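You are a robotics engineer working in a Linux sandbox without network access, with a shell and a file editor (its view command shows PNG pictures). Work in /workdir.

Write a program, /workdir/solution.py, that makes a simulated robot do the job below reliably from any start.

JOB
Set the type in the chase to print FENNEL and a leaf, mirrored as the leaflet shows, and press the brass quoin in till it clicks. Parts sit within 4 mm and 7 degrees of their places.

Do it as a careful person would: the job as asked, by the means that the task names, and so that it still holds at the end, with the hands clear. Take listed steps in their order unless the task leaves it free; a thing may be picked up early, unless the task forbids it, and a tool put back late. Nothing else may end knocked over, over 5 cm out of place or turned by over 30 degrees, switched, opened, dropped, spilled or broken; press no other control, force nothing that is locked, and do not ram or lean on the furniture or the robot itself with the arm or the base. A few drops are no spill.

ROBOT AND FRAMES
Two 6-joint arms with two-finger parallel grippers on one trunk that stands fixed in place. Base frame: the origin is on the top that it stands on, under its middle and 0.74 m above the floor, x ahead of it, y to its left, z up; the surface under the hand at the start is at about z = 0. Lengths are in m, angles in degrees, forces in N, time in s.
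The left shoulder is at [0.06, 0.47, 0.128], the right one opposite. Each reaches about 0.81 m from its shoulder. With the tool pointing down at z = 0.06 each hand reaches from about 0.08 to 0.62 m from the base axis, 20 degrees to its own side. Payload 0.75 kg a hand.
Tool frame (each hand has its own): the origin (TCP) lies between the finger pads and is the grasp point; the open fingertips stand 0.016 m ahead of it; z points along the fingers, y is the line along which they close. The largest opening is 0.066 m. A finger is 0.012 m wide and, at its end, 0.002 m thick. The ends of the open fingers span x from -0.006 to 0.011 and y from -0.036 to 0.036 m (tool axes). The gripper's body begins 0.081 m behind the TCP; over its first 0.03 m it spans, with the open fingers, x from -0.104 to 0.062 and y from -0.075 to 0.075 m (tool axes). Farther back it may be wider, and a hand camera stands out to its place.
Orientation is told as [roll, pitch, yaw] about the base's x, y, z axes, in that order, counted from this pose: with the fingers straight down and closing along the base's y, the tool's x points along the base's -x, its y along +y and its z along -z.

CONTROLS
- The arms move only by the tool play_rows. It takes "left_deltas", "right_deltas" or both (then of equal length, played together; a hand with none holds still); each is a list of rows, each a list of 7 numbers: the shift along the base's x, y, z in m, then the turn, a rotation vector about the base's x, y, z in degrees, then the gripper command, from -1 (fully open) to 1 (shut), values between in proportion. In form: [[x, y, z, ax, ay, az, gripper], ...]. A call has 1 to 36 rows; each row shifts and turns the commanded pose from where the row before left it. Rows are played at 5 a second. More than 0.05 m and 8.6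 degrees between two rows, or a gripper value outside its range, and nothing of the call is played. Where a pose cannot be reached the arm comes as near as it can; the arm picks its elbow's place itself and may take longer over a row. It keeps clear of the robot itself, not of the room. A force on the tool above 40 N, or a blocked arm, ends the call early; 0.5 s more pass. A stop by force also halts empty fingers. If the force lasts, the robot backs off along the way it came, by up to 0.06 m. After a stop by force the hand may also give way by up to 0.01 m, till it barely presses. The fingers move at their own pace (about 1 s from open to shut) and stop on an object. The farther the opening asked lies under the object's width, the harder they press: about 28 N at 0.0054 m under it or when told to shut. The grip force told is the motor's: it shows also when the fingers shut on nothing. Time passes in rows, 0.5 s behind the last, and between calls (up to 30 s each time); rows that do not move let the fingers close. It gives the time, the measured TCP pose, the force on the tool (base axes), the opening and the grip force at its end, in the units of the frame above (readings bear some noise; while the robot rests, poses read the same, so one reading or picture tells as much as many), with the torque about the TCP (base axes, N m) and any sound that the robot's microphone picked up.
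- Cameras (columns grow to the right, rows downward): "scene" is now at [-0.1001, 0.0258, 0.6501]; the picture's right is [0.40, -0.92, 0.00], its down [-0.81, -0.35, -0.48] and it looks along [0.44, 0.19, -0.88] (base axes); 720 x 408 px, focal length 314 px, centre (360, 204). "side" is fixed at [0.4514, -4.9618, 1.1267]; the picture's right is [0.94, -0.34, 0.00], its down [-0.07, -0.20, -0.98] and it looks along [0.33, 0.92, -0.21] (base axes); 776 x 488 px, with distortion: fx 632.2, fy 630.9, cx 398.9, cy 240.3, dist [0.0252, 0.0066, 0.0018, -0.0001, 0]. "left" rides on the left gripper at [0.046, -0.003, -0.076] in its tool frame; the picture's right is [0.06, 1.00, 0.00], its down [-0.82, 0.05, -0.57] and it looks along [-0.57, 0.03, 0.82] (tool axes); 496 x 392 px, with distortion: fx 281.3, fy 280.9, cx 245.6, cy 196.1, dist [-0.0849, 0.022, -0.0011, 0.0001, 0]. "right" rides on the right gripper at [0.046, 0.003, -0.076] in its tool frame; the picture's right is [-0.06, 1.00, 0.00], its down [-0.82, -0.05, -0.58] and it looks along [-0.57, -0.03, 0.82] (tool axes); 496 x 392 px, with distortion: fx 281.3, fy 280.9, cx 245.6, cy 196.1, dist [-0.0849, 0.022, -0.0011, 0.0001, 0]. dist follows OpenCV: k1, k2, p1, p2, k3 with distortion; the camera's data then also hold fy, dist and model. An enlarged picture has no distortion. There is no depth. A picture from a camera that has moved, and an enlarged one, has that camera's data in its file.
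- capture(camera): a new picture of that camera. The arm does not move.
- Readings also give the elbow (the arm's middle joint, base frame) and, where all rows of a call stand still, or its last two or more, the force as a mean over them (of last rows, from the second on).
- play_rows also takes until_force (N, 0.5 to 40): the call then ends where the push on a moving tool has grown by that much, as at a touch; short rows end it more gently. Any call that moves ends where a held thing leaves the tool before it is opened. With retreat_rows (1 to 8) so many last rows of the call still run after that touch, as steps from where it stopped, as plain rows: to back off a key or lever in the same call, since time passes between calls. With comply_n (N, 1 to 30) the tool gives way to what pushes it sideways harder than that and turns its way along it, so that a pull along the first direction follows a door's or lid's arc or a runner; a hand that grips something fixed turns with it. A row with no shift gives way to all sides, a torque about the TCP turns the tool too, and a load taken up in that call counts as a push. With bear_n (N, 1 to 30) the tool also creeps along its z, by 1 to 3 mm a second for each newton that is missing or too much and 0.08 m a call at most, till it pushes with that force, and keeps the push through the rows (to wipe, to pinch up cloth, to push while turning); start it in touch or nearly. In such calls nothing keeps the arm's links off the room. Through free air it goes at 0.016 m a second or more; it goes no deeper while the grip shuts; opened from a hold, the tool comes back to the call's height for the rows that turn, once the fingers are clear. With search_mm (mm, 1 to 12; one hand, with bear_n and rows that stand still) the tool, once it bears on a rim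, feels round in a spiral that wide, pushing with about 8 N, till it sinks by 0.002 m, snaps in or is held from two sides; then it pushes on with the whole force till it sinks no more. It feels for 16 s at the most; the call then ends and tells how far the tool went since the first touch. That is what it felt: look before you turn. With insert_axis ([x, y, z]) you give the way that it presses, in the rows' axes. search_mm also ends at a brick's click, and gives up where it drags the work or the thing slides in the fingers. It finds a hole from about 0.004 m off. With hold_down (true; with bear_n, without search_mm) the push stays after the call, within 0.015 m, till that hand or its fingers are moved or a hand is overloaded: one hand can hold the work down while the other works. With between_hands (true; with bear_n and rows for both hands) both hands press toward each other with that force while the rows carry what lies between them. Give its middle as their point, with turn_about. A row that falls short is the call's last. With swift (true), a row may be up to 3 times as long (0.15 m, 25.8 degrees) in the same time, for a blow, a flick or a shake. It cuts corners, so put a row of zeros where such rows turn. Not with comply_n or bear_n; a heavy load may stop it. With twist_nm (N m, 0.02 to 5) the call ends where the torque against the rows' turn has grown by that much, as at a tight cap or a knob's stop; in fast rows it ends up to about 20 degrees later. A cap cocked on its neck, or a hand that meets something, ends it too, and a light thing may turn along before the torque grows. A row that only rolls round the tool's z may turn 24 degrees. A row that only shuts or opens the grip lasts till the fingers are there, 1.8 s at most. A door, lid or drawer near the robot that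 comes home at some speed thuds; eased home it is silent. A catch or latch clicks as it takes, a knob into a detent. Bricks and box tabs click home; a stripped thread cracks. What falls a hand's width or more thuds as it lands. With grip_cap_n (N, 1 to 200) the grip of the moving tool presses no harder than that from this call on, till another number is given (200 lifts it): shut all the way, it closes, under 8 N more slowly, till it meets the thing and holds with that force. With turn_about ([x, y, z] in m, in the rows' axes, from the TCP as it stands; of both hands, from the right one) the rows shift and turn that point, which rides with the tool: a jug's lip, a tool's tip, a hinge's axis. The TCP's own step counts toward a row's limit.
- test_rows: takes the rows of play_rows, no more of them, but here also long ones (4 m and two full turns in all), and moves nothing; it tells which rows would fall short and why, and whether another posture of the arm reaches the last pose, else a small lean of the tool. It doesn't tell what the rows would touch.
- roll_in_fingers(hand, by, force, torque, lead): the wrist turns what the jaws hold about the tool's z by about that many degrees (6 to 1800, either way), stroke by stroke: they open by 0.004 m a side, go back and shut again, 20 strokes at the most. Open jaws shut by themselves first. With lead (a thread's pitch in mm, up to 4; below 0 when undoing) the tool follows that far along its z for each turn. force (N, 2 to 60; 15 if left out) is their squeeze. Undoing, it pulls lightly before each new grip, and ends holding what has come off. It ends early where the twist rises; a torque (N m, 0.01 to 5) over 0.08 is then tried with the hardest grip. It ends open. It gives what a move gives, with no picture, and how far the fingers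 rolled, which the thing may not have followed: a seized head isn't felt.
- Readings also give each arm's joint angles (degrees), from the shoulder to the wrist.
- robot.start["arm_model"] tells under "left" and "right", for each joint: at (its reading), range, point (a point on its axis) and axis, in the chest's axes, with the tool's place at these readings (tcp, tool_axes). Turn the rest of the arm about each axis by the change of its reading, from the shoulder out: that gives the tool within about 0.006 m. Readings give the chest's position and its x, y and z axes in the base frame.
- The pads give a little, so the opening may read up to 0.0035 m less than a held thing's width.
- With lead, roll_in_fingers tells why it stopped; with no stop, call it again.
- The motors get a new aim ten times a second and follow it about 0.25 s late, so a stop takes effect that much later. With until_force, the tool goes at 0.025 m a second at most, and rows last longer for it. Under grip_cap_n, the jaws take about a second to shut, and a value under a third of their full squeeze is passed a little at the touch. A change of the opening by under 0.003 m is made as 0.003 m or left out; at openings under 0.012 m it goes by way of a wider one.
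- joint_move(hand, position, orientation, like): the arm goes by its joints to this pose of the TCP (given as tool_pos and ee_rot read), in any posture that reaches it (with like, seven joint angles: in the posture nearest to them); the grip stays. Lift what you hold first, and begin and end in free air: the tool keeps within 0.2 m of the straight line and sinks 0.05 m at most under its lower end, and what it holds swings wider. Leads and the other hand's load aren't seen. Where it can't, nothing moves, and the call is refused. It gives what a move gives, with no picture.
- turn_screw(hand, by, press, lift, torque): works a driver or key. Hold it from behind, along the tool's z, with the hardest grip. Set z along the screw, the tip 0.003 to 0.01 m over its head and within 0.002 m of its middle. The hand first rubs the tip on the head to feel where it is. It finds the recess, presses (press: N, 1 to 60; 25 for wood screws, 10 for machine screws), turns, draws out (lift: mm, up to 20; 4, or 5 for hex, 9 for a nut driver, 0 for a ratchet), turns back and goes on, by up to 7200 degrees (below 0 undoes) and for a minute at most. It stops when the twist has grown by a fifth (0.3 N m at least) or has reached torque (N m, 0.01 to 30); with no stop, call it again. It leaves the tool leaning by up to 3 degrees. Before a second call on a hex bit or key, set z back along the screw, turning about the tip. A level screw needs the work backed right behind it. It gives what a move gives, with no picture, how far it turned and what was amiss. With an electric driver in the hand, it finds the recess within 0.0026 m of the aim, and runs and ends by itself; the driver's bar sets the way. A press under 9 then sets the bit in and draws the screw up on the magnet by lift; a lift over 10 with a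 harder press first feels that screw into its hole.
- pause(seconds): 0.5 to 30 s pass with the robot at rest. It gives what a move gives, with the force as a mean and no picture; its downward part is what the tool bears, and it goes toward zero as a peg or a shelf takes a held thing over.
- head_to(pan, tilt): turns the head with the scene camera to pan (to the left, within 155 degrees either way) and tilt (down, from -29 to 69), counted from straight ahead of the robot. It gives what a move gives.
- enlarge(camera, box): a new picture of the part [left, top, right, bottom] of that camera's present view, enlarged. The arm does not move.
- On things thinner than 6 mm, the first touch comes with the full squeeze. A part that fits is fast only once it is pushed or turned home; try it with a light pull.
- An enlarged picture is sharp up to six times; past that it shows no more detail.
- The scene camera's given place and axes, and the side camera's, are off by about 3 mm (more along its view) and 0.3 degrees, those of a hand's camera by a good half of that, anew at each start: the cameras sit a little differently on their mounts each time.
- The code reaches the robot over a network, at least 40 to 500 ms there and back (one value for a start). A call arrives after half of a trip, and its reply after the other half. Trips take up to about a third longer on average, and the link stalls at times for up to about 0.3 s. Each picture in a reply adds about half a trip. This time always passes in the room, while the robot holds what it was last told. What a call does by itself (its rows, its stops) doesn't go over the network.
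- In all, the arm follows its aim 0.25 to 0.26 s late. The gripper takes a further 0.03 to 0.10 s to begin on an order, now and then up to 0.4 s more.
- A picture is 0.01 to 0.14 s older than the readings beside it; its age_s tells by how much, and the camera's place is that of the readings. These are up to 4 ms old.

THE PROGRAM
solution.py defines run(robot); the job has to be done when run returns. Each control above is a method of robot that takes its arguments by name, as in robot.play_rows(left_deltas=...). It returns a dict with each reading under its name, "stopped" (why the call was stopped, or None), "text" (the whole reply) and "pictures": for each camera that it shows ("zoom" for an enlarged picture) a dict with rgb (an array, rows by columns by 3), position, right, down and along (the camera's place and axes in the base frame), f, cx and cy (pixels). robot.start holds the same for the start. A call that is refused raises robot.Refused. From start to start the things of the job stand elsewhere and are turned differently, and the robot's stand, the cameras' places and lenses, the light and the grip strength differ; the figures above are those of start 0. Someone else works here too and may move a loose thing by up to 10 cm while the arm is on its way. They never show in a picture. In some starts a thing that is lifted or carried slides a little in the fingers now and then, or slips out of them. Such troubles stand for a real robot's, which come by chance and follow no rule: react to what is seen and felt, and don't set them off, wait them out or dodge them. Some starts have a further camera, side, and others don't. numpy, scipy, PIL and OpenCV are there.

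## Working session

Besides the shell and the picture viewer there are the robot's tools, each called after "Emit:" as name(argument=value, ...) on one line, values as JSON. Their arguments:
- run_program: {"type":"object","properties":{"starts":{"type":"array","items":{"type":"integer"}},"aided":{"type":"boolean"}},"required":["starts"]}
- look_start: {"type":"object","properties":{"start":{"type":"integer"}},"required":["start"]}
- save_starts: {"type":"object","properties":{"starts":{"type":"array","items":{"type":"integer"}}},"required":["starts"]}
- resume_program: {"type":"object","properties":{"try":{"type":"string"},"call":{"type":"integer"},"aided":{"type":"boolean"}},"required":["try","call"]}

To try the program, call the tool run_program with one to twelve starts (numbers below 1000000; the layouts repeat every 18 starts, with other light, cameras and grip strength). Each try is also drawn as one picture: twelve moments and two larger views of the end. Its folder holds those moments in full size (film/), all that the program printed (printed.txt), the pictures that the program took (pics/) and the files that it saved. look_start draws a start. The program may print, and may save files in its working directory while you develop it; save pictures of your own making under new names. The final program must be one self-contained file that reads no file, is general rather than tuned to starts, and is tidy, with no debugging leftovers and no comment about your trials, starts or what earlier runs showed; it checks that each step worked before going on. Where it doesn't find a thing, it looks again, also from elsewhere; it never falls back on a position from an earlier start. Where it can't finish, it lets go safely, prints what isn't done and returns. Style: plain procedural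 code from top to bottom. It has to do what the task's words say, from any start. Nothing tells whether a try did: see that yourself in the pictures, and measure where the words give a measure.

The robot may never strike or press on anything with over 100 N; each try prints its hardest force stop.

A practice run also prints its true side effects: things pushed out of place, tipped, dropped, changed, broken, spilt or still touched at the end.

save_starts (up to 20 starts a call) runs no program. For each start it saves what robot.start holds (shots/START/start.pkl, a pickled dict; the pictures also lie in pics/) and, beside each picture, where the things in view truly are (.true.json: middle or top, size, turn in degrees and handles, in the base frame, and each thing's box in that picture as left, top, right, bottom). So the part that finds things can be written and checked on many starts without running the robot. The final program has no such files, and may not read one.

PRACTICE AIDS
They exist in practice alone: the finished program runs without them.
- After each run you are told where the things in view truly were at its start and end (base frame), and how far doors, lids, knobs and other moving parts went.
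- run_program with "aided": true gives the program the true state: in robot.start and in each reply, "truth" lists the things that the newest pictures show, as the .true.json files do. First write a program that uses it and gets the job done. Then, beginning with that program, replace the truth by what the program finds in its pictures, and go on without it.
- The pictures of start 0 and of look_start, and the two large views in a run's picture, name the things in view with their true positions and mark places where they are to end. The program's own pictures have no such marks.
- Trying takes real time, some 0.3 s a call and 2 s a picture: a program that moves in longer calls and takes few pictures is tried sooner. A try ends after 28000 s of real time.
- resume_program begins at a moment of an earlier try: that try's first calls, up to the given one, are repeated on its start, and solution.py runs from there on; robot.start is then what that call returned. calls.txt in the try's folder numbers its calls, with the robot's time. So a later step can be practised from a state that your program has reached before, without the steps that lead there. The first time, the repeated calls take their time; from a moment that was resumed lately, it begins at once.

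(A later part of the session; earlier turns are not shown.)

```bash
cd /workdir; echo == 11; head -60 runs/015_start11/printed.txt | cut -c1-170; grep -c . runs/015_start11/printed.txt; grep Trouble runs/015_start11/printed.txt | sort | uniq -c
```

```text
== 11
   v7 ident H 0.66 1.00 [375.8  34.1  18.7   1.4   0.4  90.2] off 4
   v8 ident quoin 0.92 1.00 [162.   55.2  14.7  -0.8  -2.3  77. ] off 16
   v9 ident E 0.89 1.00 [ 334.  -104.8   21.1    0.3    0.1  -16.6] off 7
   v10 ident quoin 0.42 1.00 [515.1  27.6  19.9   0.9  -1.1 162.8] off 13
   v11 ident E 0.78 0.68 [ 58.9  77.1  23.7   1.    0.3 -25.2] off 20
   v13 ident N 0.80 1.00 [396.  107.3  19.8  -2.1   0.2  34.6] off 11
   v14 ident T 0.80 1.00 [374.8 174.3  19.8   0.9   0.2 -89.8] off 10
   v15 ident leaf 0.43 1.00 [ 539.1   91.7   17.2   -1.     0.2 -108.8] off 12
   v16 ident N 0.84 0.94 [422.5 204.2  19.   -1.3   0.6 169.7] off 11
   v18 ident L 0.58 1.00 [302.4 320.3  22.4   0.2   0.1  97.3] off 16
   v20 ident leaf 0.74 1.00 [127.5 360.7  19.6  -0.4  -0.4 121.2] off 22
   v22 ident quoin 0.15 1.00 [152.7 509.2  16.9  -0.1   0.2 168.6] off 16
   v25 ident L 0.82 1.00 [ 271.1 -153.8   17.9    0.8   -2.4  -71.5] off 15
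   v26 ident L 0.44 1.00 [ 262.5 -148.3   22.    -0.6    0.7  -70.8] off 28
   v29 ident L 0.40 0.94 [506.3  44.3  21.6  -1.7  -3.6 -19.3] off 20
   v30 ident quoin 0.20 1.00 [473.    6.5  21.1   0.5  -0.8  71.9] off 26
   v34 ident quoin 0.76 1.00 [156.3  58.7  19.1   1.1  -1.4  76.4] off 24
   v40 ident leaf 0.58 0.38 [249.3  -0.6  20.1  -1.   -1.5  -0.4] off 26
   v46 ident T 0.78 1.00 [365.9 172.9  18.2  -2.   -1.5 -90.9] off 26
   v47 ident quoin 0.73 0.39 [303.6 207.6  20.6   0.8  -0.2  -1. ] off 23
   v48 ident F 0.27 1.00 [101.9 563.3  20.4  -1.8   1.2  89.1] off 26
   v49 ident quoin 0.27 1.00 [127.  541.2  20.7  -0.9   3.7  43.8] off 29
   v51 ident F 0.24 1.00 [152.2 521.8  19.6  -0.4   0.6  45.1] off 5
   v52 ident L 0.23 0.93 [137.6 537.9  19.8   0.4   0.5  44.1] off 25
   v62 ident quoin 0.17 1.00 [ 98.5 564.1  20.3   0.2   1.4  89.6] off 19
   v63 ident L 0.14 1.00 [153.7 516.7  19.7  -0.4  -0.4  50.3] off 7
   v66 ident L 0.28 1.00 [  42.5 -363.4   20.5   -1.3    1.1   89.6] off 26
   v67 ident quoin 0.28 0.44 [  81.3 -369.4   20.4    0.6   -0.5   89.4] off 31
  [122] survey [  0.4   0.2   0.1  -1.6   0.1   0.9  -0.5  -0.   -0.    2.2   0.9   0.  274.8 102.5 -90.8] missing ['F']
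   v71 ident quoin 0.44 1.00 [511.6  23.1  20.4   1.4  -1.1 161.9] off 12
   v72 ident leaf 0.40 1.00 [276.2  23.2  31.7  -1.3   1.6 -90.7] off 12
   v73 ident quoin 0.21 1.00 [303.9   5.6  40.4   0.1   1.8  -1. ] off 15
   v74 ident T 0.26 1.00 [248.2  15.7  35.5  -0.3  -0.5  -0.5] off 25
   v75 ident quoin 0.29 1.00 [465.3 -17.4  18.8  -1.4   1.4  68.1] off 24
   v77 ident leaf 0.44 1.00 [ 534.3   87.4   17.5   -1.3    0.3 -109.6] off 10
   v78 ident leaf 0.38 1.00 [251.6 184.1  36.3  -1.6  -0.7 -90.3] off 5
   v79 ident L 0.44 1.00 [274.7   7.9  40.3  -3.8  -2.9 -91. ] off 19
   v80 ident L 0.29 1.00 [306.3  11.   37.7   0.3   0.9  -1.4] off 10
   v81 ident L 0.35 1.00 [247.7   6.4  38.3  -2.4  -3.1 -90.3] off 10
   v83 ident leaf 0.33 1.00 [297.6 212.   38.3   0.6  -0.2 179.3] off 19
   v84 ident leaf 0.41 1.00 [249.6 209.2  33.7   0.5  -1.1 -90.6] off 11
   v85 ident leaf 0.40 1.00 [249.8 209.4  34.4  -0.2  -0.1 -91.2] off 23
   v86 ident leaf 0.40 1.00 [250.  209.7  35.3   0.2   0.2 -91.5] off 17
   v89 ident quoin 0.11 1.00 [155.3 510.4  20.5  -0.4  -0.1 169.4] off 16
   v91 ident quoin 0.10 1.00 [  49.9 -381.8   19.2    0.1   -0.1   -0.3] off 27
   v94 ident leaf 0.30 1.00 [250.   -7.1  37.4   0.2  -0.2 -89.9] off 22
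   v95 ident L 0.25 1.00 [299.  -15.   37.7   1.2   1.9 -89.7] off 14
   v97 ident F 0.33 0.81 [506.   42.1  19.5   0.   -1.6 -19. ] off 17
   v98 ident leaf 0.31 1.00 [296.9  -1.2  38.3   1.8  -2.3  89.4] off 18
   v99 ident leaf 0.38 1.00 [247.2   0.9  30.4   1.3  -2.3  89.3] off 19
   v100 ident quoin 0.21 1.00 [470.7   5.1  18.8   0.7  -0.1  71.4] off 21
   v102 ident quoin 0.22 1.00 [303.1   3.3  35.4   0.4  -2.   -0.9] off 12
   v103 ident leaf 0.37 1.00 [249.1   6.1  37.5   0.5  -0.4  89.4] off 19
   v104 ident quoin 0.32 1.00 [245.4  34.3  37.2  -0.1  -0.1  -0.5] off 31
   v106 ident L 0.18 1.00 [299.6 209.3  37.6   0.2  -0.1  89.2] off 12
   v107 ident L 0.35 1.00 [270.3 185.1  35.8  -1.7   1.8 179.2] off 9
   v108 ident quoin 0.27 0.92 [301.6   9.5  35.8   0.1  -2.3  -0.9] off 13
   v110 ident leaf 0.34 1.00 [302.3 210.1  39.4   2.6  -0.4 -90.3] off 14
   v111 ident leaf 0.40 1.00 [248.7 211.3  41.5   1.7   0.7 -90.7] off 16
   v112 ident leaf 0.39 1.00 [248.8 210.1  38.1   1.3   0.4 -90.8] off 22
1690
     25 Trouble: the F was not found.
```

```bash
cd /workdir && echo == 0; grep -v ' ident \|^\.\.\.' runs/015_start0/printed.txt | cut -c1-210
```

```text
== 0
  [54] survey [ -0.4   0.   -0.1  -1.   -1.8   2.9  -0.5  -0.   -0.1   2.4  -3.3   1.9 285.3 154.1 -89.2] missing []
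  [56] plan_grip F left q2 lean 0 at [337. 478. -45.]
  [69] look_in_hand left v36 0.86 [  -4.5    0.3   -7.6   -1.3   -0.7 -179.6]
  [69] pick F 
  [72] look_in_hand left v37 0.88 [  -4.5    0.2   -7.5   -1.4   -0.6 -179.6]
  [78] put_down left [311. 395.  21.   0.   0. -90.]
  [79] plan_grip F left q0 lean 0 at [311. 395. -90.]
  [91] look_in_hand left v41 0.88 [-2.9  0.4 -9.3 -0.7 -0.1 -0.3]
  [91] pick F 
  [93] look_in_hand left v42 0.73 [-3.1  0.4 -9.  -0.3 -0.4 -0.5]
  [93] sight_chase 0.85 [ 0.7 -0.1  0.7 -0.2  0.5 -0.1]
  [98] push [79.2  0.4  9.7  0.3  0.2 -0.3] F [-0.5, -1.3, 19.8]
  [99] push [87.7  0.3  9.6  0.   0.3  0.5] F [-6.0, 16.9, 6.7]
  [103] sight_chase 0.85 [ 0.4 -0.3  0.5  0.   0.6 -0. ]
  [103] check_seat F v43 0.82 [87.5 -0.1 10.8 -0.6 -0.4  0.6] want 87.7
  [105] plan_grip E right q0 lean 0 at [286. -53. 100.]
  [116] look_in_hand right v46 0.75 [-2.5 -0.1 -7.5  0.5  1.2  0. ]
  [116] pick E 
  [119] look_in_hand right v47 0.84 [-3.3  0.1 -6.2  0.6 -0.   0. ]
  [125] put_down right [205. -27.  19.   0.   0. -45.]
  [127] plan_grip E left q0 lean 0 at [205. -27. -45.]
  [138] look_in_hand left v51 0.84 [-5.8  0.4 -8.1 -0.1  0.8  0.2]
  [138] pick E 
  [141] look_in_hand left v52 0.77 [-5.9  0.4 -8.1  0.2  0.5  0.3]
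  [141] sight_chase 0.83 [ 1.2 -0.3  0.9 -0.1  0.5 -0. ]
  [145] push [60.4  0.7 10.6  0.  -0.2 -0.2] F [0.1, -2.3, 13.8]
  [146] push [66.5  0.6 10.6  0.1  0.4 -0. ] F [-8.5, 18.7, 5.0]
  [150] sight_chase 0.83 [ 1.2 -0.5  0.4 -0.1  0.4 -0.1]
  [150] check_seat E v53 0.79 [66.2  0.4 11.1 -0.   0.4 -0. ] want 66.7
  [151] plan_grip N left q0 lean 0 at [372. 347. 100.]
  [163] look_in_hand left v57 0.72 [-2.7  0.2 -6.5 -0.1  0.3  0.1]
  [163] pick N 
  [166] look_in_hand left v58 0.78 [-3.   0.3 -6.   0.1 -0.3  0.1]
  [166] sight_chase 0.82 [ 1.2  0.8  0.9  0.1  0.6 -0.1]
  [173] push [34.1  0.6 11.3  0.2  0.  -0.2] F [0.3, -2.6, 14.3]
  [174] push [42.1 -0.2 11.5 -0.2  0.1  0.1] F [-7.0, 15.6, 3.3]
  [178] sight_chase 0.85 [ 1.5  0.5  0.4  0.1  0.4 -0.2]
  [178] check_seat N v59 0.88 [41.2 -0.6 10.7 -0.1 -0.1  0.1] want 42.0
  [179] plan_grip N left q0 lean 0 at [110. 243.   7.]
  [189] look_in_hand left v62 0.91 [-2.   0.3 -9.1  0.2 -0.2  0.1]
  [189] pick N 
  [191] look_in_hand left v63 0.79 [-2.   0.3 -9.2  0.7 -0.4  0.5]
  [191] sight_chase 0.77 [ 1.1  0.5  0.9 -0.   0.6 -0.1]
  [199] push [ 7.8  0.6 10.1 -0.2 -0.2  0. ] F [1.6, -4.7, 17.4]
  [200] push [14.7 -0.3 10.3 -0.1  0.4 -0.1] F [-6.3, 14.0, 4.4]
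  [204] sight_chase 0.83 [ 1.2  0.5  0.7 -0.1  0.5 -0.1]
  [204] check_seat N v64 0.90 [13.8 -0.5 10.8 -0.2  0.1 -0.1] want 14.5
  [206] plan_grip E right q0 lean 0 at [ 232. -171.  -54.]
  [215] look_in_hand right v67 0.81 [-3.8  0.1 -4.8  0.9  0.  -0.3]
  [215] pick E 
  [218] look_in_hand right v68 0.84 [-3.7  0.  -4.9  1.   0.1 -0.1]
  [224] put_down right [174. -41.  20.   0.   0.   0.]
  [226] plan_grip E left q0 lean 0 at [174. -41.   0.]
  [236] look_in_hand left v72 0.85 [-3.1  0.2 -7.9 -0.4  0.  -0.2]
  [236] pick E 
  [239] look_in_hand left v73 0.70 [-3.4  0.3 -7.7 -0.3 -0.3 -0. ]
  [239] sight_chase 0.77 [ 1.4  0.5  0.6 -0.1  0.6 -0.2]
  [242] push [-17.3   0.3  11.4   0.1  -0.3  -0.1] F [-0.9, -2.2, 20.7]
  [243] push [-11.1   0.3  11.4   0.1   0.4  -0. ] F [-8.6, 16.4, 8.2]
  [247] sight_chase 0.81 [ 1.6  0.5  0.7 -0.   0.5 -0.1]
  [247] check_seat E v74 0.84 [-11.2   0.3  11.2  -0.1   0.6  -0. ] want -10.3
  [249] plan_grip L right q0 lean -15 at [375. -16.  46.]
  [263] look_in_hand right v78 0.76 [-0.6  0.  -8.6  0.2 15.5  0.1]
  [263] pick L 
  [266] look_in_hand right v79 0.81 [-0.9  0.1 -8.   0.1 15.2  0.4]
  [273] put_down right [207. -25.  20.   0.   0. -46.]
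  [275] plan_grip L left q0 lean 0 at [207. -25. -46.]
  [285] look_in_hand left v83 0.92 [ -5.7   0.2 -11.8   0.3   0.2  -0. ]
  [285] pick L 
  [288] look_in_hand left v84 0.83 [ -5.9   0.2 -11.4   0.9  -0.3   0.1]
  [288] sight_chase 0.78 [ 1.5  0.4  0.7 -0.   0.6 -0.1]
  [292] push [-37.6   0.2  10.   -0.2   0.   -0. ] F [-0.3, -0.4, 17.5]
  [293] push [-30.6   0.2  10.    0.    0.5   0. ] F [-7.1, 14.3, 4.1]
  [297] sight_chase 0.83 [ 1.2  0.1  0.3 -0.1  0.5 -0.1]
  [297] check_seat L v85 0.88 [-31.6   0.4  11.3  -0.3  -0.1  -0.1] want -30.2
  [299] plan_grip leaf left q0 lean 15 at [224. 496. -62.]
  [308] look_in_hand left v88 0.87 [ -4.2   0.2  -8.   -0.1 -15.1   0.1]
  [308] pick leaf 
  [311] look_in_hand left v89 0.83 [ -4.    0.3  -8.1  -0.  -14.6  -0. ]
  [317] put_down left [234. 396.  21.   0.   0. -90.]
  [318] plan_grip leaf left q0 lean 0 at [234. 396. -90.]
  [326] look_in_hand left v93 0.81 [-3.4  0.2 -8.   0.4 -0.5 -0.1]
  [326] pick leaf 
  [328] look_in_hand left v94 0.82 [-3.4  0.3 -7.9 -0.3 -0.1 -0.4]
  [328] sight_chase 0.71 [ 2.  -0.2  0.4 -0.2  0.5  0. ]
  [333] push [-60.5   0.3  10.7   0.1   0.3  -0.2] F [0.4, -2.1, 19.6]
  [334] push [-55.2   0.1  10.9   0.1   0.5   0.6] F [-5.7, 14.7, 10.8]
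  [338] sight_chase 0.81 [ 2.3 -0.2  0.2 -0.   0.3 -0.1]
  [338] check_seat leaf v95 0.86 [-57.5   0.1  12.6  -1.1  -0.2   0.2] want -55.6
  [340] plan_grip quoin right q0 lean 0 at [232. -98.  19.]
  [348] look_in_hand right v98 0.97 [-1.9  0.  -6.8  0.3 -0.2  0.1]
  [348] pick quoin 
  [351] look_in_hand right v99 0.92 [-1.7 -0.1 -7.1  0.7  0.1  0.5]
  [357] put_down right [234. -27.  18.   0.   0.  45.]
  [359] plan_grip quoin left q0 lean 0 at [234. -27.  45.]
  [368] look_in_hand left v103 0.94 [-3.6  0.2 -7.1  0.7  0.8  0.5]
  [368] pick quoin 
  [371] look_in_hand left v104 0.88 [-3.7  0.3 -6.7  0.3  0.5  0.2]
  [371] sight_chase 0.70 [ 1.7  0.2  0.6 -0.1  0.4  0. ]
  [375] push [-86.3   0.2  10.9   0.3  -0.8  -0.2] F [-0.4, -1.4, 17.2]
  [376] push [-86.    0.4  10.8   0.4  -0.5   0. ] F [-7.2, 8.4, 14.1]
  [377] push [-85.8   0.4  10.7   0.6  -0.5   0. ] F [-3.5, 3.7, 28.3]
  [378] push [-85.9   0.4  10.8   0.6  -0.9   0. ] F [-3.8, 4.2, 30.9]
  [379] push [-85.8   0.4  10.7   0.8  -0.8   0. ] F [-8.3, 8.1, 29.9]
  [380] push [-85.9   0.3  10.8   1.   -0.9   0. ] F [-8.6, 9.6, 34.9]
   !! 381 stopped in row 8 (left hand): the force on the tool passed its limit at 46 N (the readings are from after the stop); the commanded pose is now the measured one None
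  [381] push [-85.7   0.3  10.7   0.8  -1.1   0.1] F [1.0, -1.8, 3.6]
Trouble: the quoin did not click.
  [384] look_in_hand left v105 0.86 [-3.7  0.4 -6.4 -0.5  1.7 -0.4]
  [384] sight_chase 0.72 [ 1.9  0.2  0.9 -0.1  0.4  0. ]
  [387] push [-86.5  -0.2  11.2   0.7  -0.5  -0.6] F [-3.7, 5.2, 21.4]
  [388] push [-86.3  -0.   11.2   0.7  -0.6   0. ] F [-11.4, 13.8, 17.4]
  [389] push [-86.    0.1  11.1   0.5  -0.7  -0.3] F [-15.1, 14.3, 20.9]
  [390] push [-85.9   0.2  11.1   0.6  -0.4  -0.1] F [-12.9, 13.3, 27.9]
   !! 391 stopped in row 6 (left hand): the force on the tool passed its limit at 43 N (the readings are from after the stop); the commanded pose is now the measured one None
  [391] push [-85.9   0.1  11.    0.5  -0.7  -0.2] F [2.2, -0.1, 3.3]
Trouble: the quoin did not click.
  [394] look_in_hand left v106 0.89 [-3.5  0.4 -5.7 -0.6  3.3  0. ]
  [394] sight_chase 0.71 [ 1.7  0.2  0.9 -0.2  0.5 -0. ]
  [397] push [-86.2   0.4  12.1   0.5  -0.8  -0.2] F [-7.6, 5.0, 16.5]
  [398] push [-86.2   0.3  12.1   0.5  -0.7  -0.2] F [-8.6, 7.8, 22.1]
  [399] push [-86.1   0.3  12.2   0.6  -0.5  -0.2] F [-11.8, 10.0, 26.0]
  [400] push [-86.2   0.3  12.1   0.7  -0.6  -0.2] F [-4.7, 6.5, 38.8]
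   !! 401 stopped in row 7 (left hand): the force on the tool passed its limit at 44 N (the readings are from after the stop); the commanded pose is now the measured one None
  [401] push [-86.1   0.3  12.1   0.6  -0.6  -0.2] F [2.0, -0.8, 4.2]
Trouble: the quoin did not click.
  [404] look_in_hand left v107 0.88 [-3.3  0.4 -5.9 -0.1  3.9  0.9]
  [404] sight_chase 0.70 [ 1.5  0.6  1.4 -0.2  0.4 -0. ]
  [407] push [-86.2   0.4  11.1   0.1  -0.5   0.3] F [0.7, -1.6, 20.8]
  [408] push [-86.1   0.3  11.1   0.2  -0.4   0.3] F [-5.0, 6.0, 22.1]
  [409] push [-86.    0.3  11.    0.5  -0.2  -0.1] F [-3.1, 2.1, 24.9]
  [410] push [-86.1   0.3  11.1   0.4  -0.5   0. ] F [-4.0, 5.4, 30.2]
  [411] push [-86.    0.3  11.    0.5  -0.7   0.2] F [-1.8, 5.3, 39.7]
   !! 412 stopped in row 7 (left hand): the force on the tool passed its limit at 44 N (the readings are from after the stop); the commanded pose is now the measured one None
  [412] push [-85.9   0.3  11.    0.6  -0.6   0. ] F [2.7, -1.5, 3.4]
Trouble: the quoin did not click.
  [415] look_in_hand left v108 0.89 [-3.   0.4 -6.2 -0.5  5.2  0.2]
  [415] sight_chase 0.68 [ 1.8  0.6  0.5 -0.1  0.4 -0. ]
  [418] push [-85.9   0.   11.8   0.6  -0.7  -0.1] F [1.5, 0.7, 22.3]
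  [419] push [-85.8   0.   11.8   0.6  -0.7  -0.1] F [-8.6, 6.7, 22.1]
  [420] push [-85.8   0.   11.8   0.7  -0.7   0. ] F [-13.9, 13.7, 25.6]
  [421] push [-85.6   0.   11.8   0.6  -0.7  -0.5] F [-12.7, 13.3, 34.4]
   !! 422 stopped in row 7 (left hand): the force on the tool passed its limit at 50 N (the readings are from after the stop); the commanded pose is now the measured one None
  [422] push [-85.8   0.1  11.7   0.7  -0.8   0.1] F [2.1, -0.4, 4.0]
Trouble: the quoin did not click.
  [425] look_in_hand left v109 0.89 [-2.8  0.4 -5.8 -0.5  7.   0.1]
  [425] sight_chase 0.74 [ 1.5  0.6  0.6 -0.1  0.4 -0.1]
  [429] push [-86.1   0.3  12.6   0.4  -1.   -0.1] F [-1.7, 5.5, 24.0]
  [430] push [-85.9   0.2  12.5   0.6  -0.7  -0.1] F [-10.7, 11.2, 20.5]
  [431] push [-85.9   0.2  12.5   0.7  -0.5  -0.1] F [-11.0, 11.2, 26.7]
  [432] push [-86.    0.2  12.5   0.6  -0.8  -0.2] F [-3.8, 6.9, 38.2]
   !! 433 stopped in row 7 (left hand): the force on the tool passed its limit at 45 N (the readings are from after the stop); the commanded pose is now the measured one None
  [433] push [-85.8   0.3  12.5   0.6  -0.8  -0.2] F [1.8, -1.4, 3.3]
Trouble: the quoin did not click.
  [436] look_in_hand left v110 0.89 [-2.4  0.3 -6.1  0.9  7.8  1.3]
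  [436] sight_chase 0.74 [ 1.5  0.5  0.4 -0.1  0.4 -0. ]
  [440] push [-85.8   0.   12.6   0.4  -0.7   0.5] F [1.1, 2.7, 19.5]
  [441] push [-85.7   0.   12.6   0.4  -0.7   0.4] F [-5.4, 4.3, 23.6]
  [442] push [-85.7   0.1  12.6   0.4  -0.7   0.3] F [-9.1, 7.9, 25.3]
  [443] push [-85.7   0.1  12.5   0.5  -0.7   0.4] F [-8.3, 8.9, 33.3]
   !! 444 stopped in row 7 (left hand): the force on the tool passed its limit at 45 N (the readings are from after the stop); the commanded pose is now the measured one None
  [444] push [-85.5   0.1  12.5   0.6  -0.8   0.5] F [2.8, -1.2, 2.7]
Trouble: the quoin did not click.
  [447] look_in_hand left v111 0.91 [-2.5  0.3 -6.   0.3  7.   0.7]
  [447] sight_chase 0.72 [ 1.4  0.3  0.4 -0.1  0.5 -0.1]
  [451] push [-86.2   0.6  12.5   0.5  -0.6   0.3] F [0.2, 2.9, 19.6]
  [452] push [-86.2   0.6  12.4   0.6  -0.6   0.2] F [-6.0, 6.9, 25.4]
  [453] push [-86.3   0.6  12.4   0.6  -0.6   0.2] F [-7.5, 10.7, 29.9]
  [454] push [-86.1   0.7  12.4   0.6  -0.7   0.3] F [-7.9, 12.1, 35.2]
   !! 455 stopped in row 7 (left hand): the force on the tool passed its limit at 49 N (the readings are from after the stop); the commanded pose is now the measured one None
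  [455] push [-85.8   0.9  12.5   0.7  -0.8   0.6] F [1.9, -1.3, 2.7]
Trouble: the quoin did not click.
  [458] look_in_hand left v112 0.90 [-2.6  0.3 -5.8 -0.1  7.3  0.6]
  [458] sight_chase 0.69 [ 1.9  0.3  0.7 -0.1  0.4 -0.1]
  [461] push [-86.1   0.5  12.3   0.1  -0.6   0.3] F [0.9, 1.3, 26.4]
  [462] push [-86.    0.4  12.3   0.5  -0.4   0.4] F [-11.0, 13.8, 27.7]
  [463] push [-86.    0.4  12.4   0.3  -0.6   0.3] F [-9.5, 10.4, 32.6]
   !! 464 stopped in row 6 (left hand): the force on the tool passed its limit at 50 N (the readings are from after the stop); the commanded pose is now the measured one None
  [464] push [-86.    0.4  12.3   0.3  -0.6   0.3] F [2.3, -0.7, 3.2]
Trouble: the quoin did not click.
  [467] look_in_hand left v113 0.93 [-2.3  0.3 -5.6 -0.2  8.7  0.6]
  [467] sight_chase 0.75 [ 1.5 -0.   0.6 -0.1  0.4 -0.1]
  [470] push [-87.   -0.1  12.8   0.4  -0.8   0.2] F [0.2, 5.0, 25.9]
  [471] push [-86.2  -0.1  12.9   0.7  -0.3  -0.5] F [-13.7, 15.5, 19.4]
  [472] push [-86.1   0.1  12.8   0.5  -0.6  -0.2] F [-10.5, 12.4, 31.0]
   !! 473 stopped in row 6 (left hand): the force on the tool passed its limit at 42 N (the readings are from after the stop); the commanded pose is now the measured one None
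  [473] push [-86.1   0.2  12.8   0.5  -0.7  -0.2] F [2.6, -1.9, 3.3]
Trouble: the quoin did not click.
  [476] look_in_hand left v114 0.93 [-2.4  0.4 -5.5 -0.4  8.9  0.4]
  [476] sight_chase 0.73 [ 1.5  0.3  0.6 -0.1  0.5 -0.2]
  [479] push [-86.6   0.7  12.8   0.4  -0.7   0.1] F [-2.3, 5.4, 23.9]
  [480] push [-86.6   0.7  12.8   0.4  -0.7   0.1] F [-7.4, 7.5, 25.3]
  [481] push [-86.5   0.7  12.8   0.6  -0.6   0.1] F [-7.6, 9.8, 32.2]
   !! 482 stopped in row 6 (left hand): the force on the tool passed its limit at 41 N (the readings are from after the stop); the commanded pose is now the measured one None
  [482] push [-86.5   0.6  12.8   0.5  -0.8  -0.3] F [3.0, -2.0, 3.0]
Trouble: the quoin did not click.
  [485] look_in_hand left v115 0.90 [-2.   0.3 -5.9  1.1  9.4  1.5]
  [485] sight_chase 0.75 [ 1.5  0.5  0.2 -0.2  0.4 -0.1]
  [488] push [-85.5   0.7  13.2   0.6  -1.    0.5] F [-1.0, 4.1, 30.4]
  [489] push [-85.4   0.5  13.2   1.   -0.7   0.1] F [-8.8, 10.9, 31.0]
  [490] push [-85.2   0.7  13.2   0.8  -1.    0.6] F [-14.7, 13.1, 28.7]
   !! 491 stopped in row 6 (left hand): the force on the tool passed its limit at 46 N (the readings are from after the stop); the commanded pose is now the measured one None
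  [491] push [-85.    0.7  13.2   0.7  -1.1   0.9] F [1.7, -0.7, 2.6]
Trouble: the quoin did not click.
  [495] look_in_hand left v116 0.90 [-2.1  0.3 -5.   0.   9.9  0.6]
  [501] put_down left [275. 334.  17.   0.   0.  44.]
  [502] plan_grip quoin left q0 lean 0 at [275. 334.  44.]
  [511] look_in_hand left v120 0.94 [-4.2  0.3 -8.2 -0.5  0.5 -0. ]
  [511] pick quoin 
  [513] look_in_hand left v121 0.89 [-4.2  0.4 -8.1 -0.2  0.6  0.2]
  [513] sight_chase 0.74 [ 0.9 -0.1  0.7  0.1  0.2 -0.1]
  [520] push [-86.1   0.5  10.6   0.6  -0.7   0. ] F [-5.3, 5.7, 12.3]
  [521] push [-85.8   0.6  10.5   0.6  -0.7   0. ] F [-6.2, 7.4, 13.5]
  [522] push [-85.5   0.7  10.3   0.6  -0.6   0.1] F [-6.2, 8.7, 17.7]
   !! 523 None snap
  [523] push [-86.1   0.2   9.6   0.8  -0.5  -0.1] F [-6.3, 7.4, 27.5]
  [527] sight_chase 0.81 [ 0.9 -0.1  0.6 -0.1  0.1 -0.2]
  [527] check_seat quoin v122 0.68 [-87.4  -0.2  12.4   0.1   2.2  -0.1] want -86.5
The line is set and the quoin has clicked.
calls 528 views 123 cpu 36 clock [860.6]
```

```bash
cd /workdir && ls && wc -l src/*.py && cat src/a_head.py src/b_vision.py
```

```text
__pycache__
dev
pics
runs
shots
solution.py
src
start0
   64 src/a_head.py
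  265 src/b_vision.py
  267 src/c_motion.py
   68 src/d_find.py
  134 src/e_survey.py
  128 src/f_handle.py
   99 src/g_set.py
   48 src/h_run.py
 1073 total
"""Sets FENNEL and a leaf in the chase, from right to left, and presses the quoin home.

Lengths are in mm and angles in degrees, except in the calls to the robot.
"""
from itertools import product

import cv2
import numpy as np
from numpy.linalg import inv, norm
from scipy.spatial.transform import Rotation

# The pieces. In a piece's frame x runs along the line, y to the letter's top and z up.
LINE = ('F', 'E', 'N', 'N', 'E', 'L', 'leaf', 'quoin')
WIDTH = {'F': 20, 'E': 22, 'N': 27.5, 'L': 17.8, 'leaf': 33, 'quoin': 22, 'T': 25, 'H': 30}
DEPTH, HEIGHT, RELIEF = 30, 20, 3
SYMMETRIC = ('N', 'H', 'quoin')
GLYPH = {
    'F': [(3.8, -12.5), (7.8, -12.5), (7.8, 12.5), (-7.8, 12.5), (-7.8, 8.45), (3.8, 8.45),
          (3.8, 2.5), (-4.4, 2.5), (-4.4, -1.55), (3.8, -1.55)],
    'E': [(-9.05, -12.5), (9.05, -12.5), (9.05, 12.5), (-9.05, 12.5), (-9.05, 8.45), (5, 8.45),
          (5, 2.5), (-4.8, 2.5), (-4.8, -1.55), (5, -1.55), (5, -8.45), (-9.05, -8.45)],
    'N': [(-11.55, -12.5), (-7.5, -12.5), (-7.5, -11.25), (7.5, 5.1), (7.5, -12.5), (11.55, -12.5),
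          (11.55, 12.5), (7.5, 12.5), (7.5, 11.25), (-7.5, -5.1), (-7.5, 12.5), (-11.55, 12.5)],
    'L': [(-6.85, -12.5), (6.85, -12.5), (6.85, 12.5), (2.8, 12.5), (2.8, -8.45), (-6.85, -8.45)],
    'T': [(-2, -12.5), (2, -12.5), (2, 8.45), (10.3, 8.45), (10.3, 12.5), (-10.3, 12.5), (-10.3, 8.45), (-2, 8.45)],
    'H': [(-12.9, -12.5), (-8.8, -12.5), (-8.8, -2), (8.8, -2), (8.8, -12.5), (12.9, -12.5),
          (12.9, 12.5), (8.8, 12.5), (8.8, 2), (-8.8, 2), (-8.8, 12.5), (-12.9, 12.5)],
    'leaf': [(10.8, 9.3), (8.5, 9.7), (6.4, 9.2), (3.7, 9.5), (1.2, 8), (-2.7, 7.9), (-4.7, 5.4), (-7.9, 4.9),
             (-8.6, 4.2), (-9.3, 1.5), (-11.5, 0.2), (-11.7, -3), (-12.4, -5.5), (-11.2, -9.1), (-10, -10),
             (-7.4, -11.3), (-5.3, -10.8), (-3, -11.5), (-1.6, -11.3), (-0.7, -9.9), (0.4, -9.3), (2, -9.3),
             (3.4, -8.7), (4.5, -5.4), (7.4, -3.7), (8, -0.2), (9.9, 2), (10.3, 5.2), (11.1, 6.7), (11.1, 8.6)],
}

# The chase: half sizes of its outline and its slot, the height of its rim, and what is printed on it.
CHASE, SLOT, RIM, PRINT = (117.9, 42), (97.7, 15.6), 20, 0.1
# How far a seated piece's shoulder stands over the rim, and where along the slot the quoin's pin is.
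SEAT, PIN = 10.5, -86.5
DOT = (-86.5, -29, 6)
TEXT_BAND, STEM = (-32.4, -25.5), 1.5
TEXT_STEMS = (-42.15, -33.65, -26.6, -20.35, -5.45, 0.35, 5.65, 12.95, 23.4, 27.9, 32.35, 41.4, 56.1, 62.4, 68.95, 76.8)

# The hand. Its frame is the tool frame turned upright: with the fingers down, z is up and the camera is at -x.
# FINGER is the outline of a fingertip as that camera sees it, y counted from the pad.
FINGER = [(-11.15, 9.7, -1.24), (-8.15, 2.65, -16.76), (-8.3, 0, -16.55), (1.23, -0.08, -16.5), (7.21, 1.6, -0.35)]
PAD = np.array([-3.5, 0, -16.5])
BODY = np.array([(x, y, 81) for x in (-62, 104) for y in (-75, 75)])
OPEN = 66
BITE, ROLL = 8, 10
HANDS = ('left', 'right')

# Cues for edges: rising warmth (red over blue), rising lightness, or any contrast.
WARM, LIGHT, ANY = 0, 1, 2
STILL = np.zeros(6)
# How far each joint trails its command when it moves, for its friction.
LAG = np.array([0.2, 1.1, 0.27, 0.42, 0.35, 0.36])

# Long moves keep to this strip of x, clear of the arms' bases, the head's pole and the leaflet.
LANE = (255, 290)
CARRY, HOVER, SURVEY, REACH = 83, 55, 250, 555


class Trouble(Exception):
    """A step did not work."""



# ---------------------------------------------------------------- poses

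def rigid(shift=(0, 0, 0), turn=(0, 0, 0)):
    """A 4x4 pose from a shift and a rotation vector."""
    pose = np.eye(4)
    pose[:3, :3] = cv2.Rodrigues(np.radians(np.array(turn, float)))[0]
    pose[:3, 3] = shift
    return pose


def turn_of(matrix):
    return Rotation.from_matrix(matrix[:3, :3]).as_rotvec(degrees=True)


def yaw_of(pose):
    return np.degrees(np.arctan2(pose[1, 0] - pose[0, 1], pose[0, 0] + pose[1, 1]))


def tilt_of(pose):
    return np.degrees(np.arccos(np.clip(pose[2, 2], -1, 1)))


def step_between(start, end):
    """The shift and the turn, both in base axes, that lead from one pose to another."""
    return np.r_[end[:3, 3] - start[:3, 3], turn_of(end[:3, :3] @ start[:3, :3].T)]


def stepped(pose, step):
    moved = rigid(turn=step[3:]) @ pose
    moved[:3, 3] = pose[:3, 3] + step[:3]
    return moved


def backed(pose, distance):
    return pose @ rigid((0, 0, distance))


def carry(pose, points):
    return np.asarray(points, float) @ pose[:3, :3].T + pose[:3, 3]


def wrap(angle):
    return (angle + 180) % 360 - 180


# ---------------------------------------------------------------- edge models
# A model has a row for each point on an edge: place, direction, cue.
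# The cue's value rises to the right of the direction, as the camera sees it.

def edge(start, end, cue, spacing=1.5):
    start, end = np.array(start, float), np.array(end, float)
    length = norm(end - start)
    count = max(1, int(length / spacing))
    along = (np.arange(count)[:, None] + 1) / (count + 1)
    return np.c_[start + along * (end - start), np.tile(np.r_[(end - start) / length, cue], (count, 1))]


def loop(corners, height, cue, spacing=1.5):
    corners = [(x, y, height) for x, y in corners]
    return np.vstack([edge(a, b, cue, spacing) for a, b in zip(corners, corners[1:] + corners[:1])])


def rectangle(half_x, half_y):
    return [(-half_x, -half_y), (half_x, -half_y), (half_x, half_y), (-half_x, half_y)]


def box_edges(half, centre, eye):
    """The edges of a box that bound it as seen from eye, and the edges of its top."""
    rows = []
    for axis in range(3):
        i, j = (axis + 1) % 3, (axis + 2) % 3
        for side_i in (-1, 1):
            for side_j in (-1, 1):
                middle, way = np.array(centre, float), np.zeros(3)
                middle[i] += side_i * half[i]
                middle[j] += side_j * half[j]
                way[axis] = half[axis] - 1
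                sees_i = side_i * (eye[i] - centre[i]) > half[i]
                sees_j = side_j * (eye[j] - centre[j]) > half[j]
                if sees_i != sees_j or middle[2] > centre[2]:
                    rows.append(edge(middle - way, middle + way, ANY, 2.5))
    return np.vstack(rows)


def piece_model(kind, eye):
    """A piece in its own frame: the origin is in the middle of its shoulder, z is up."""
    body = box_edges(np.array([WIDTH[kind], DEPTH, HEIGHT]) / 2 - 0.15, (0, 0, -HEIGHT / 2), eye)
    if kind == 'quoin':
        return np.vstack([body, loop(rectangle(0.4, 14.1), 0, LIGHT)])
    return np.vstack([body, loop(GLYPH[kind], RELIEF, WARM)])


def chase_model(eye):
    """The chase in its own frame: the origin is in the middle of the slot, level with the rim."""
    rim = loop(rectangle(*CHASE), -0.5, WARM, 2)
    outward = np.c_[rim[:, 4], -rim[:, 3]]
    rim = rim[((eye[:2] - rim[:, :2]) * outward).sum(1) < 0]
    around = np.radians(np.arange(360, 0, -15))
    dot = loop(np.c_[np.cos(around), np.sin(around)] * DOT[2] + DOT[:2], PRINT, WARM)
    rows = [rim, dot, loop(rectangle(*SLOT), 0, LIGHT, 3)]
    low, high = TEXT_BAND
    for x in TEXT_STEMS:
        rows.append(edge((x - STEM / 2, low, PRINT), (x - STEM / 2, high, PRINT), LIGHT))
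        rows.append(edge((x + STEM / 2, high, PRINT), (x + STEM / 2, low, PRINT), LIGHT))
    return np.vstack(rows)


def finger_corners(opening, side):
    return (np.array(FINGER) + (0, opening / 2, 0)) * (1, side, 1)


def finger_model(opening):
    rows = []
    for side in (1, -1):
        back, outer, near, far, inner = finger_corners(opening, side)
        for a, b in ((back, outer), (near, far), (far, inner)):
            rows.append(edge(*((a, b) if side > 0 else (b, a)), LIGHT, 0.8))
    return np.vstack(rows)


# ---------------------------------------------------------------- pictures

def project(view, pose, points):
    seen = carry(inv(view['camera']) @ pose, points)
    return seen[..., :2] / np.maximum(seen[..., 2:], 1) * view['focal'] + view['centre']


def eye_in(view, pose):
    return (inv(pose) @ view['camera'])[:3, 3]


def pixels_per_mm(view, pose):
    return view['focal'][0] / max(20, norm(eye_in(view, pose)))


def slopes(cues, blur, clear):
    """Gradients of warmth and of lightness, each in units of its own grain."""
    smooth = cv2.GaussianBlur(cues, (0, 0), blur)
    field = np.dstack([cv2.Sobel(smooth[..., c], cv2.CV_32F, *way) / 8 for c in (0, 1) for way in ((1, 0), (0, 1))])
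    for c, floor in ((0, 0.004), (2, 0.008)):
        field[..., c:c + 2] /= floor + np.median(np.r_[0, np.hypot(field[..., c], field[..., c + 1])[clear > 0]])
    return field


def make_view(picture, camera, tool, opening):
    """A picture without distortion, with its cues and with the fingers masked out."""
    focal = np.array([picture['f'], picture.get('fy', picture['f'])])
    centre = np.array([picture['cx'], picture['cy']])
    rgb = np.ascontiguousarray(picture['rgb'], np.uint8)
    if 'dist' in picture:
        lens = np.array([[focal[0], 0, centre[0]], [0, focal[1], centre[1]], [0, 0, 1]])
        rgb = cv2.undistort(rgb, lens, np.array(picture['dist'], float))
    level = np.log(cv2.GaussianBlur(rgb.astype(np.float32), (0, 0), 0.6) + 12)
    cues = np.dstack([level[..., 0] - level[..., 2], level.mean(2)])
    view = dict(camera=camera, tool=tool, opening=opening, focal=focal, centre=centre, cues=cues)
    clear = np.zeros(rgb.shape[:2], np.uint8)
    clear[3:-3, 3:-3] = 1
    for side in (1, -1):
        back, outer, near, far, inner = project(view, tool, finger_corners(opening - 1, side) - (0.5, 0, 0.5))
        wedge = [outer + 60 * (back - outer), outer, near, far, far + 60 * (inner - far)]
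        cv2.fillPoly(clear, [np.round(wedge).astype(np.int32)], 0)
    return dict(view, clear=clear, slopes=slopes(cues, 0.8, clear))


def hide(view, pose, half, centre):
    """Masks out what a box covers."""
    corners = np.array([(x, y, z) for x in (-1, 1) for y in (-1, 1) for z in (-1, 1)]) * half + centre
    hull = cv2.convexHull(np.round(project(view, pose, corners)).astype(np.int32))
    return dict(view, clear=cv2.fillConvexPoly(view['clear'].copy(), hull, 0))


def sample(image, places):
    return cv2.remap(image, np.ascontiguousarray(places, np.float32), None, cv2.INTER_LINEAR)


def lay_over(view, pose, model):
    """The model's points in the picture, and the normals of their edges."""
    places = project(view, pose, model[:, :3])
    way = project(view, pose, model[:, :3] + 0.1 * model[:, 3:6]) - places
    way /= norm(way, axis=1, keepdims=True) + 1e-9
    return places, np.c_[-way[:, 1], way[:, 0]]


def find_edges(view, pose, model, reach):
    """Looks across each model edge for the picture's edge, as far as reach pixels."""
    places, normals = lay_over(view, pose, model)
    steps = np.linspace(-reach - 1, reach + 1, int(4 * reach) + 5)
    across = places[:, None] + steps[:, None] * normals[:, None]
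    field = np.mean([sample(view['slopes'], across + k * normals[:, None, ::-1] * (1, -1)) for k in (-1.5, 0, 1.5)], 0)
    warm, light = (field[..., c] * normals[:, :1] + field[..., c + 1] * normals[:, 1:] for c in (0, 2))
    strength = np.maximum(np.choose(model[:, 6:].astype(int), [warm, light, np.hypot(warm, light)]), 0)
    peaks = (strength[:, 1:-1] >= strength[:, :-2]) & (strength[:, 1:-1] > strength[:, 2:])
    merit = peaks * strength[:, 1:-1] * np.exp(-0.5 * (steps[1:-1] / reach) ** 2)
    best = merit.argmax(1) + 1
    before, top, after = (strength[np.arange(len(best)), best + k] for k in (-1, 0, 1))
    offset = steps[best] + (steps[1] - steps[0]) * np.clip((after - before) / (4 * top - 2 * before - 2 * after + 1e-6), -1, 1)
    visible = sample(view['clear'], places[:, None])[:, 0] > 0
    trust = visible * (merit.max(1) > 0) * top ** 2 / (top ** 2 + 6)
    return places + offset[:, None] * normals, normals, trust, visible


def fit(view, pose, model_for, doubt, reach=2.0, prior=None):
    """Refines a pose on the picture's edges. doubt is how far off it may be, in its own axes.

    Returns the pose, its covariance, how much of the model was seen, and as score the share of that which agrees.
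    """
    prior = pose if prior is None else prior
    stiffness = np.diag(1 / np.array(doubt, float) ** 2)
    scale = pixels_per_mm(view, pose)
    fine = max(1.5, 0.4 * scale)
    for span in np.geomspace(max(fine, reach * scale), fine, 5).tolist() + [fine]:
        model = model_for(eye_in(view, pose))
        found, normals, trust, visible = find_edges(view, pose, model, span)
        for _ in range(3):
            def misses(trial):
                return ((project(view, trial, model[:, :3]) - found) * normals).sum(1)
            miss = misses(pose)
            slope = np.array([misses(pose @ rigid(d[:3], d[3:])) - miss for d in np.eye(6) * 0.01]).T / 0.01
            weight = trust / (1 + (miss / (0.3 * span)) ** 2) ** 2 / (0.6 * span) ** 2
            drift = inv(prior) @ pose
            certainty = slope.T @ (slope * weight[:, None]) + stiffness
            step = -np.linalg.solve(certainty, slope.T @ (weight * miss) + stiffness @ np.r_[drift[:3, 3], turn_of(drift)])
            pose = pose @ rigid(step[:3], step[3:])
    agree = trust / (1 + (miss / (0.6 * fine)) ** 4)
    return dict(pose=pose, score=agree.sum() / max(1, visible.sum()), seen=visible.sum(), share=visible.mean(), spread=inv(certainty))


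def flatten(view, plane, size, grain):
    """The cues and the mask as they lie on the xy plane of a pose, size cells to each side of its origin."""
    cells = np.arange(-size, size + 1) * grain
    x, y = np.meshgrid(cells, cells)
    places = project(view, plane, np.dstack([x, y, 0 * x]))
    blur = max(0.3, 0.4 * grain * pixels_per_mm(view, plane))
    clear = cv2.erode(sample(view['clear'], places), np.ones((3, 3)))
    return sample(cv2.GaussianBlur(view['cues'], (0, 0), blur), places), clear


def search(view, plane, trials, span, grain=0.8):
    """Slides each (pose, model) of trials along a plane by up to span. Returns the best (score, pose) of each."""
    eye = eye_in(view, plane)

    def on_plane(pose, points):
        points = carry(inv(plane) @ pose, points)
        return (eye + (points - eye) * eye[2] / (eye[2] - points[:, 2:])) @ (1, 1j, 0) / grain

    laid = [(on_plane(pose, model[:, :3]), on_plane(pose, model[:, :3] + 0.1 * model[:, 3:6])) for pose, model in trials]
    radius = int(span / grain)
    size = radius + int(max(np.abs(places).max() for places, _ in laid)) + 2
    cues, clear = flatten(view, plane, size, grain)
    warm, light = np.moveaxis(slopes(cues, 0.8, clear).view(np.complex64) * clear[..., None], 2, 0)
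    fields = np.array([warm / (abs(warm) + 3), light / (abs(light) + 3),
                       (warm ** 2 + light ** 2) / (abs(warm) ** 2 + abs(light) ** 2 + 12)])
    windows = np.lib.stride_tricks.sliding_window_view(fields, (2 * radius + 1,) * 2, axis=(1, 2))
    results = []
    for (pose, model), (places, ahead) in zip(trials, laid):
        cue = model[:, 6].astype(int)
        normals = (-1j * (ahead - places) / (abs(ahead - places) + 1e-9)) ** np.where(cue == ANY, 2, 1)
        rows, columns = np.round([places.imag, places.real]).astype(int) + size - radius
        votes = np.tensordot(normals.conj().astype(np.complex64), windows[cue, rows, columns], 1).real / len(cue)
        row, column = np.unravel_index(votes.argmax(), votes.shape)
        shift = plane[:3, :2] @ (column - radius, row - radius) * grain
        results.append((votes.max(), rigid(shift) @ pose))
    return results
```

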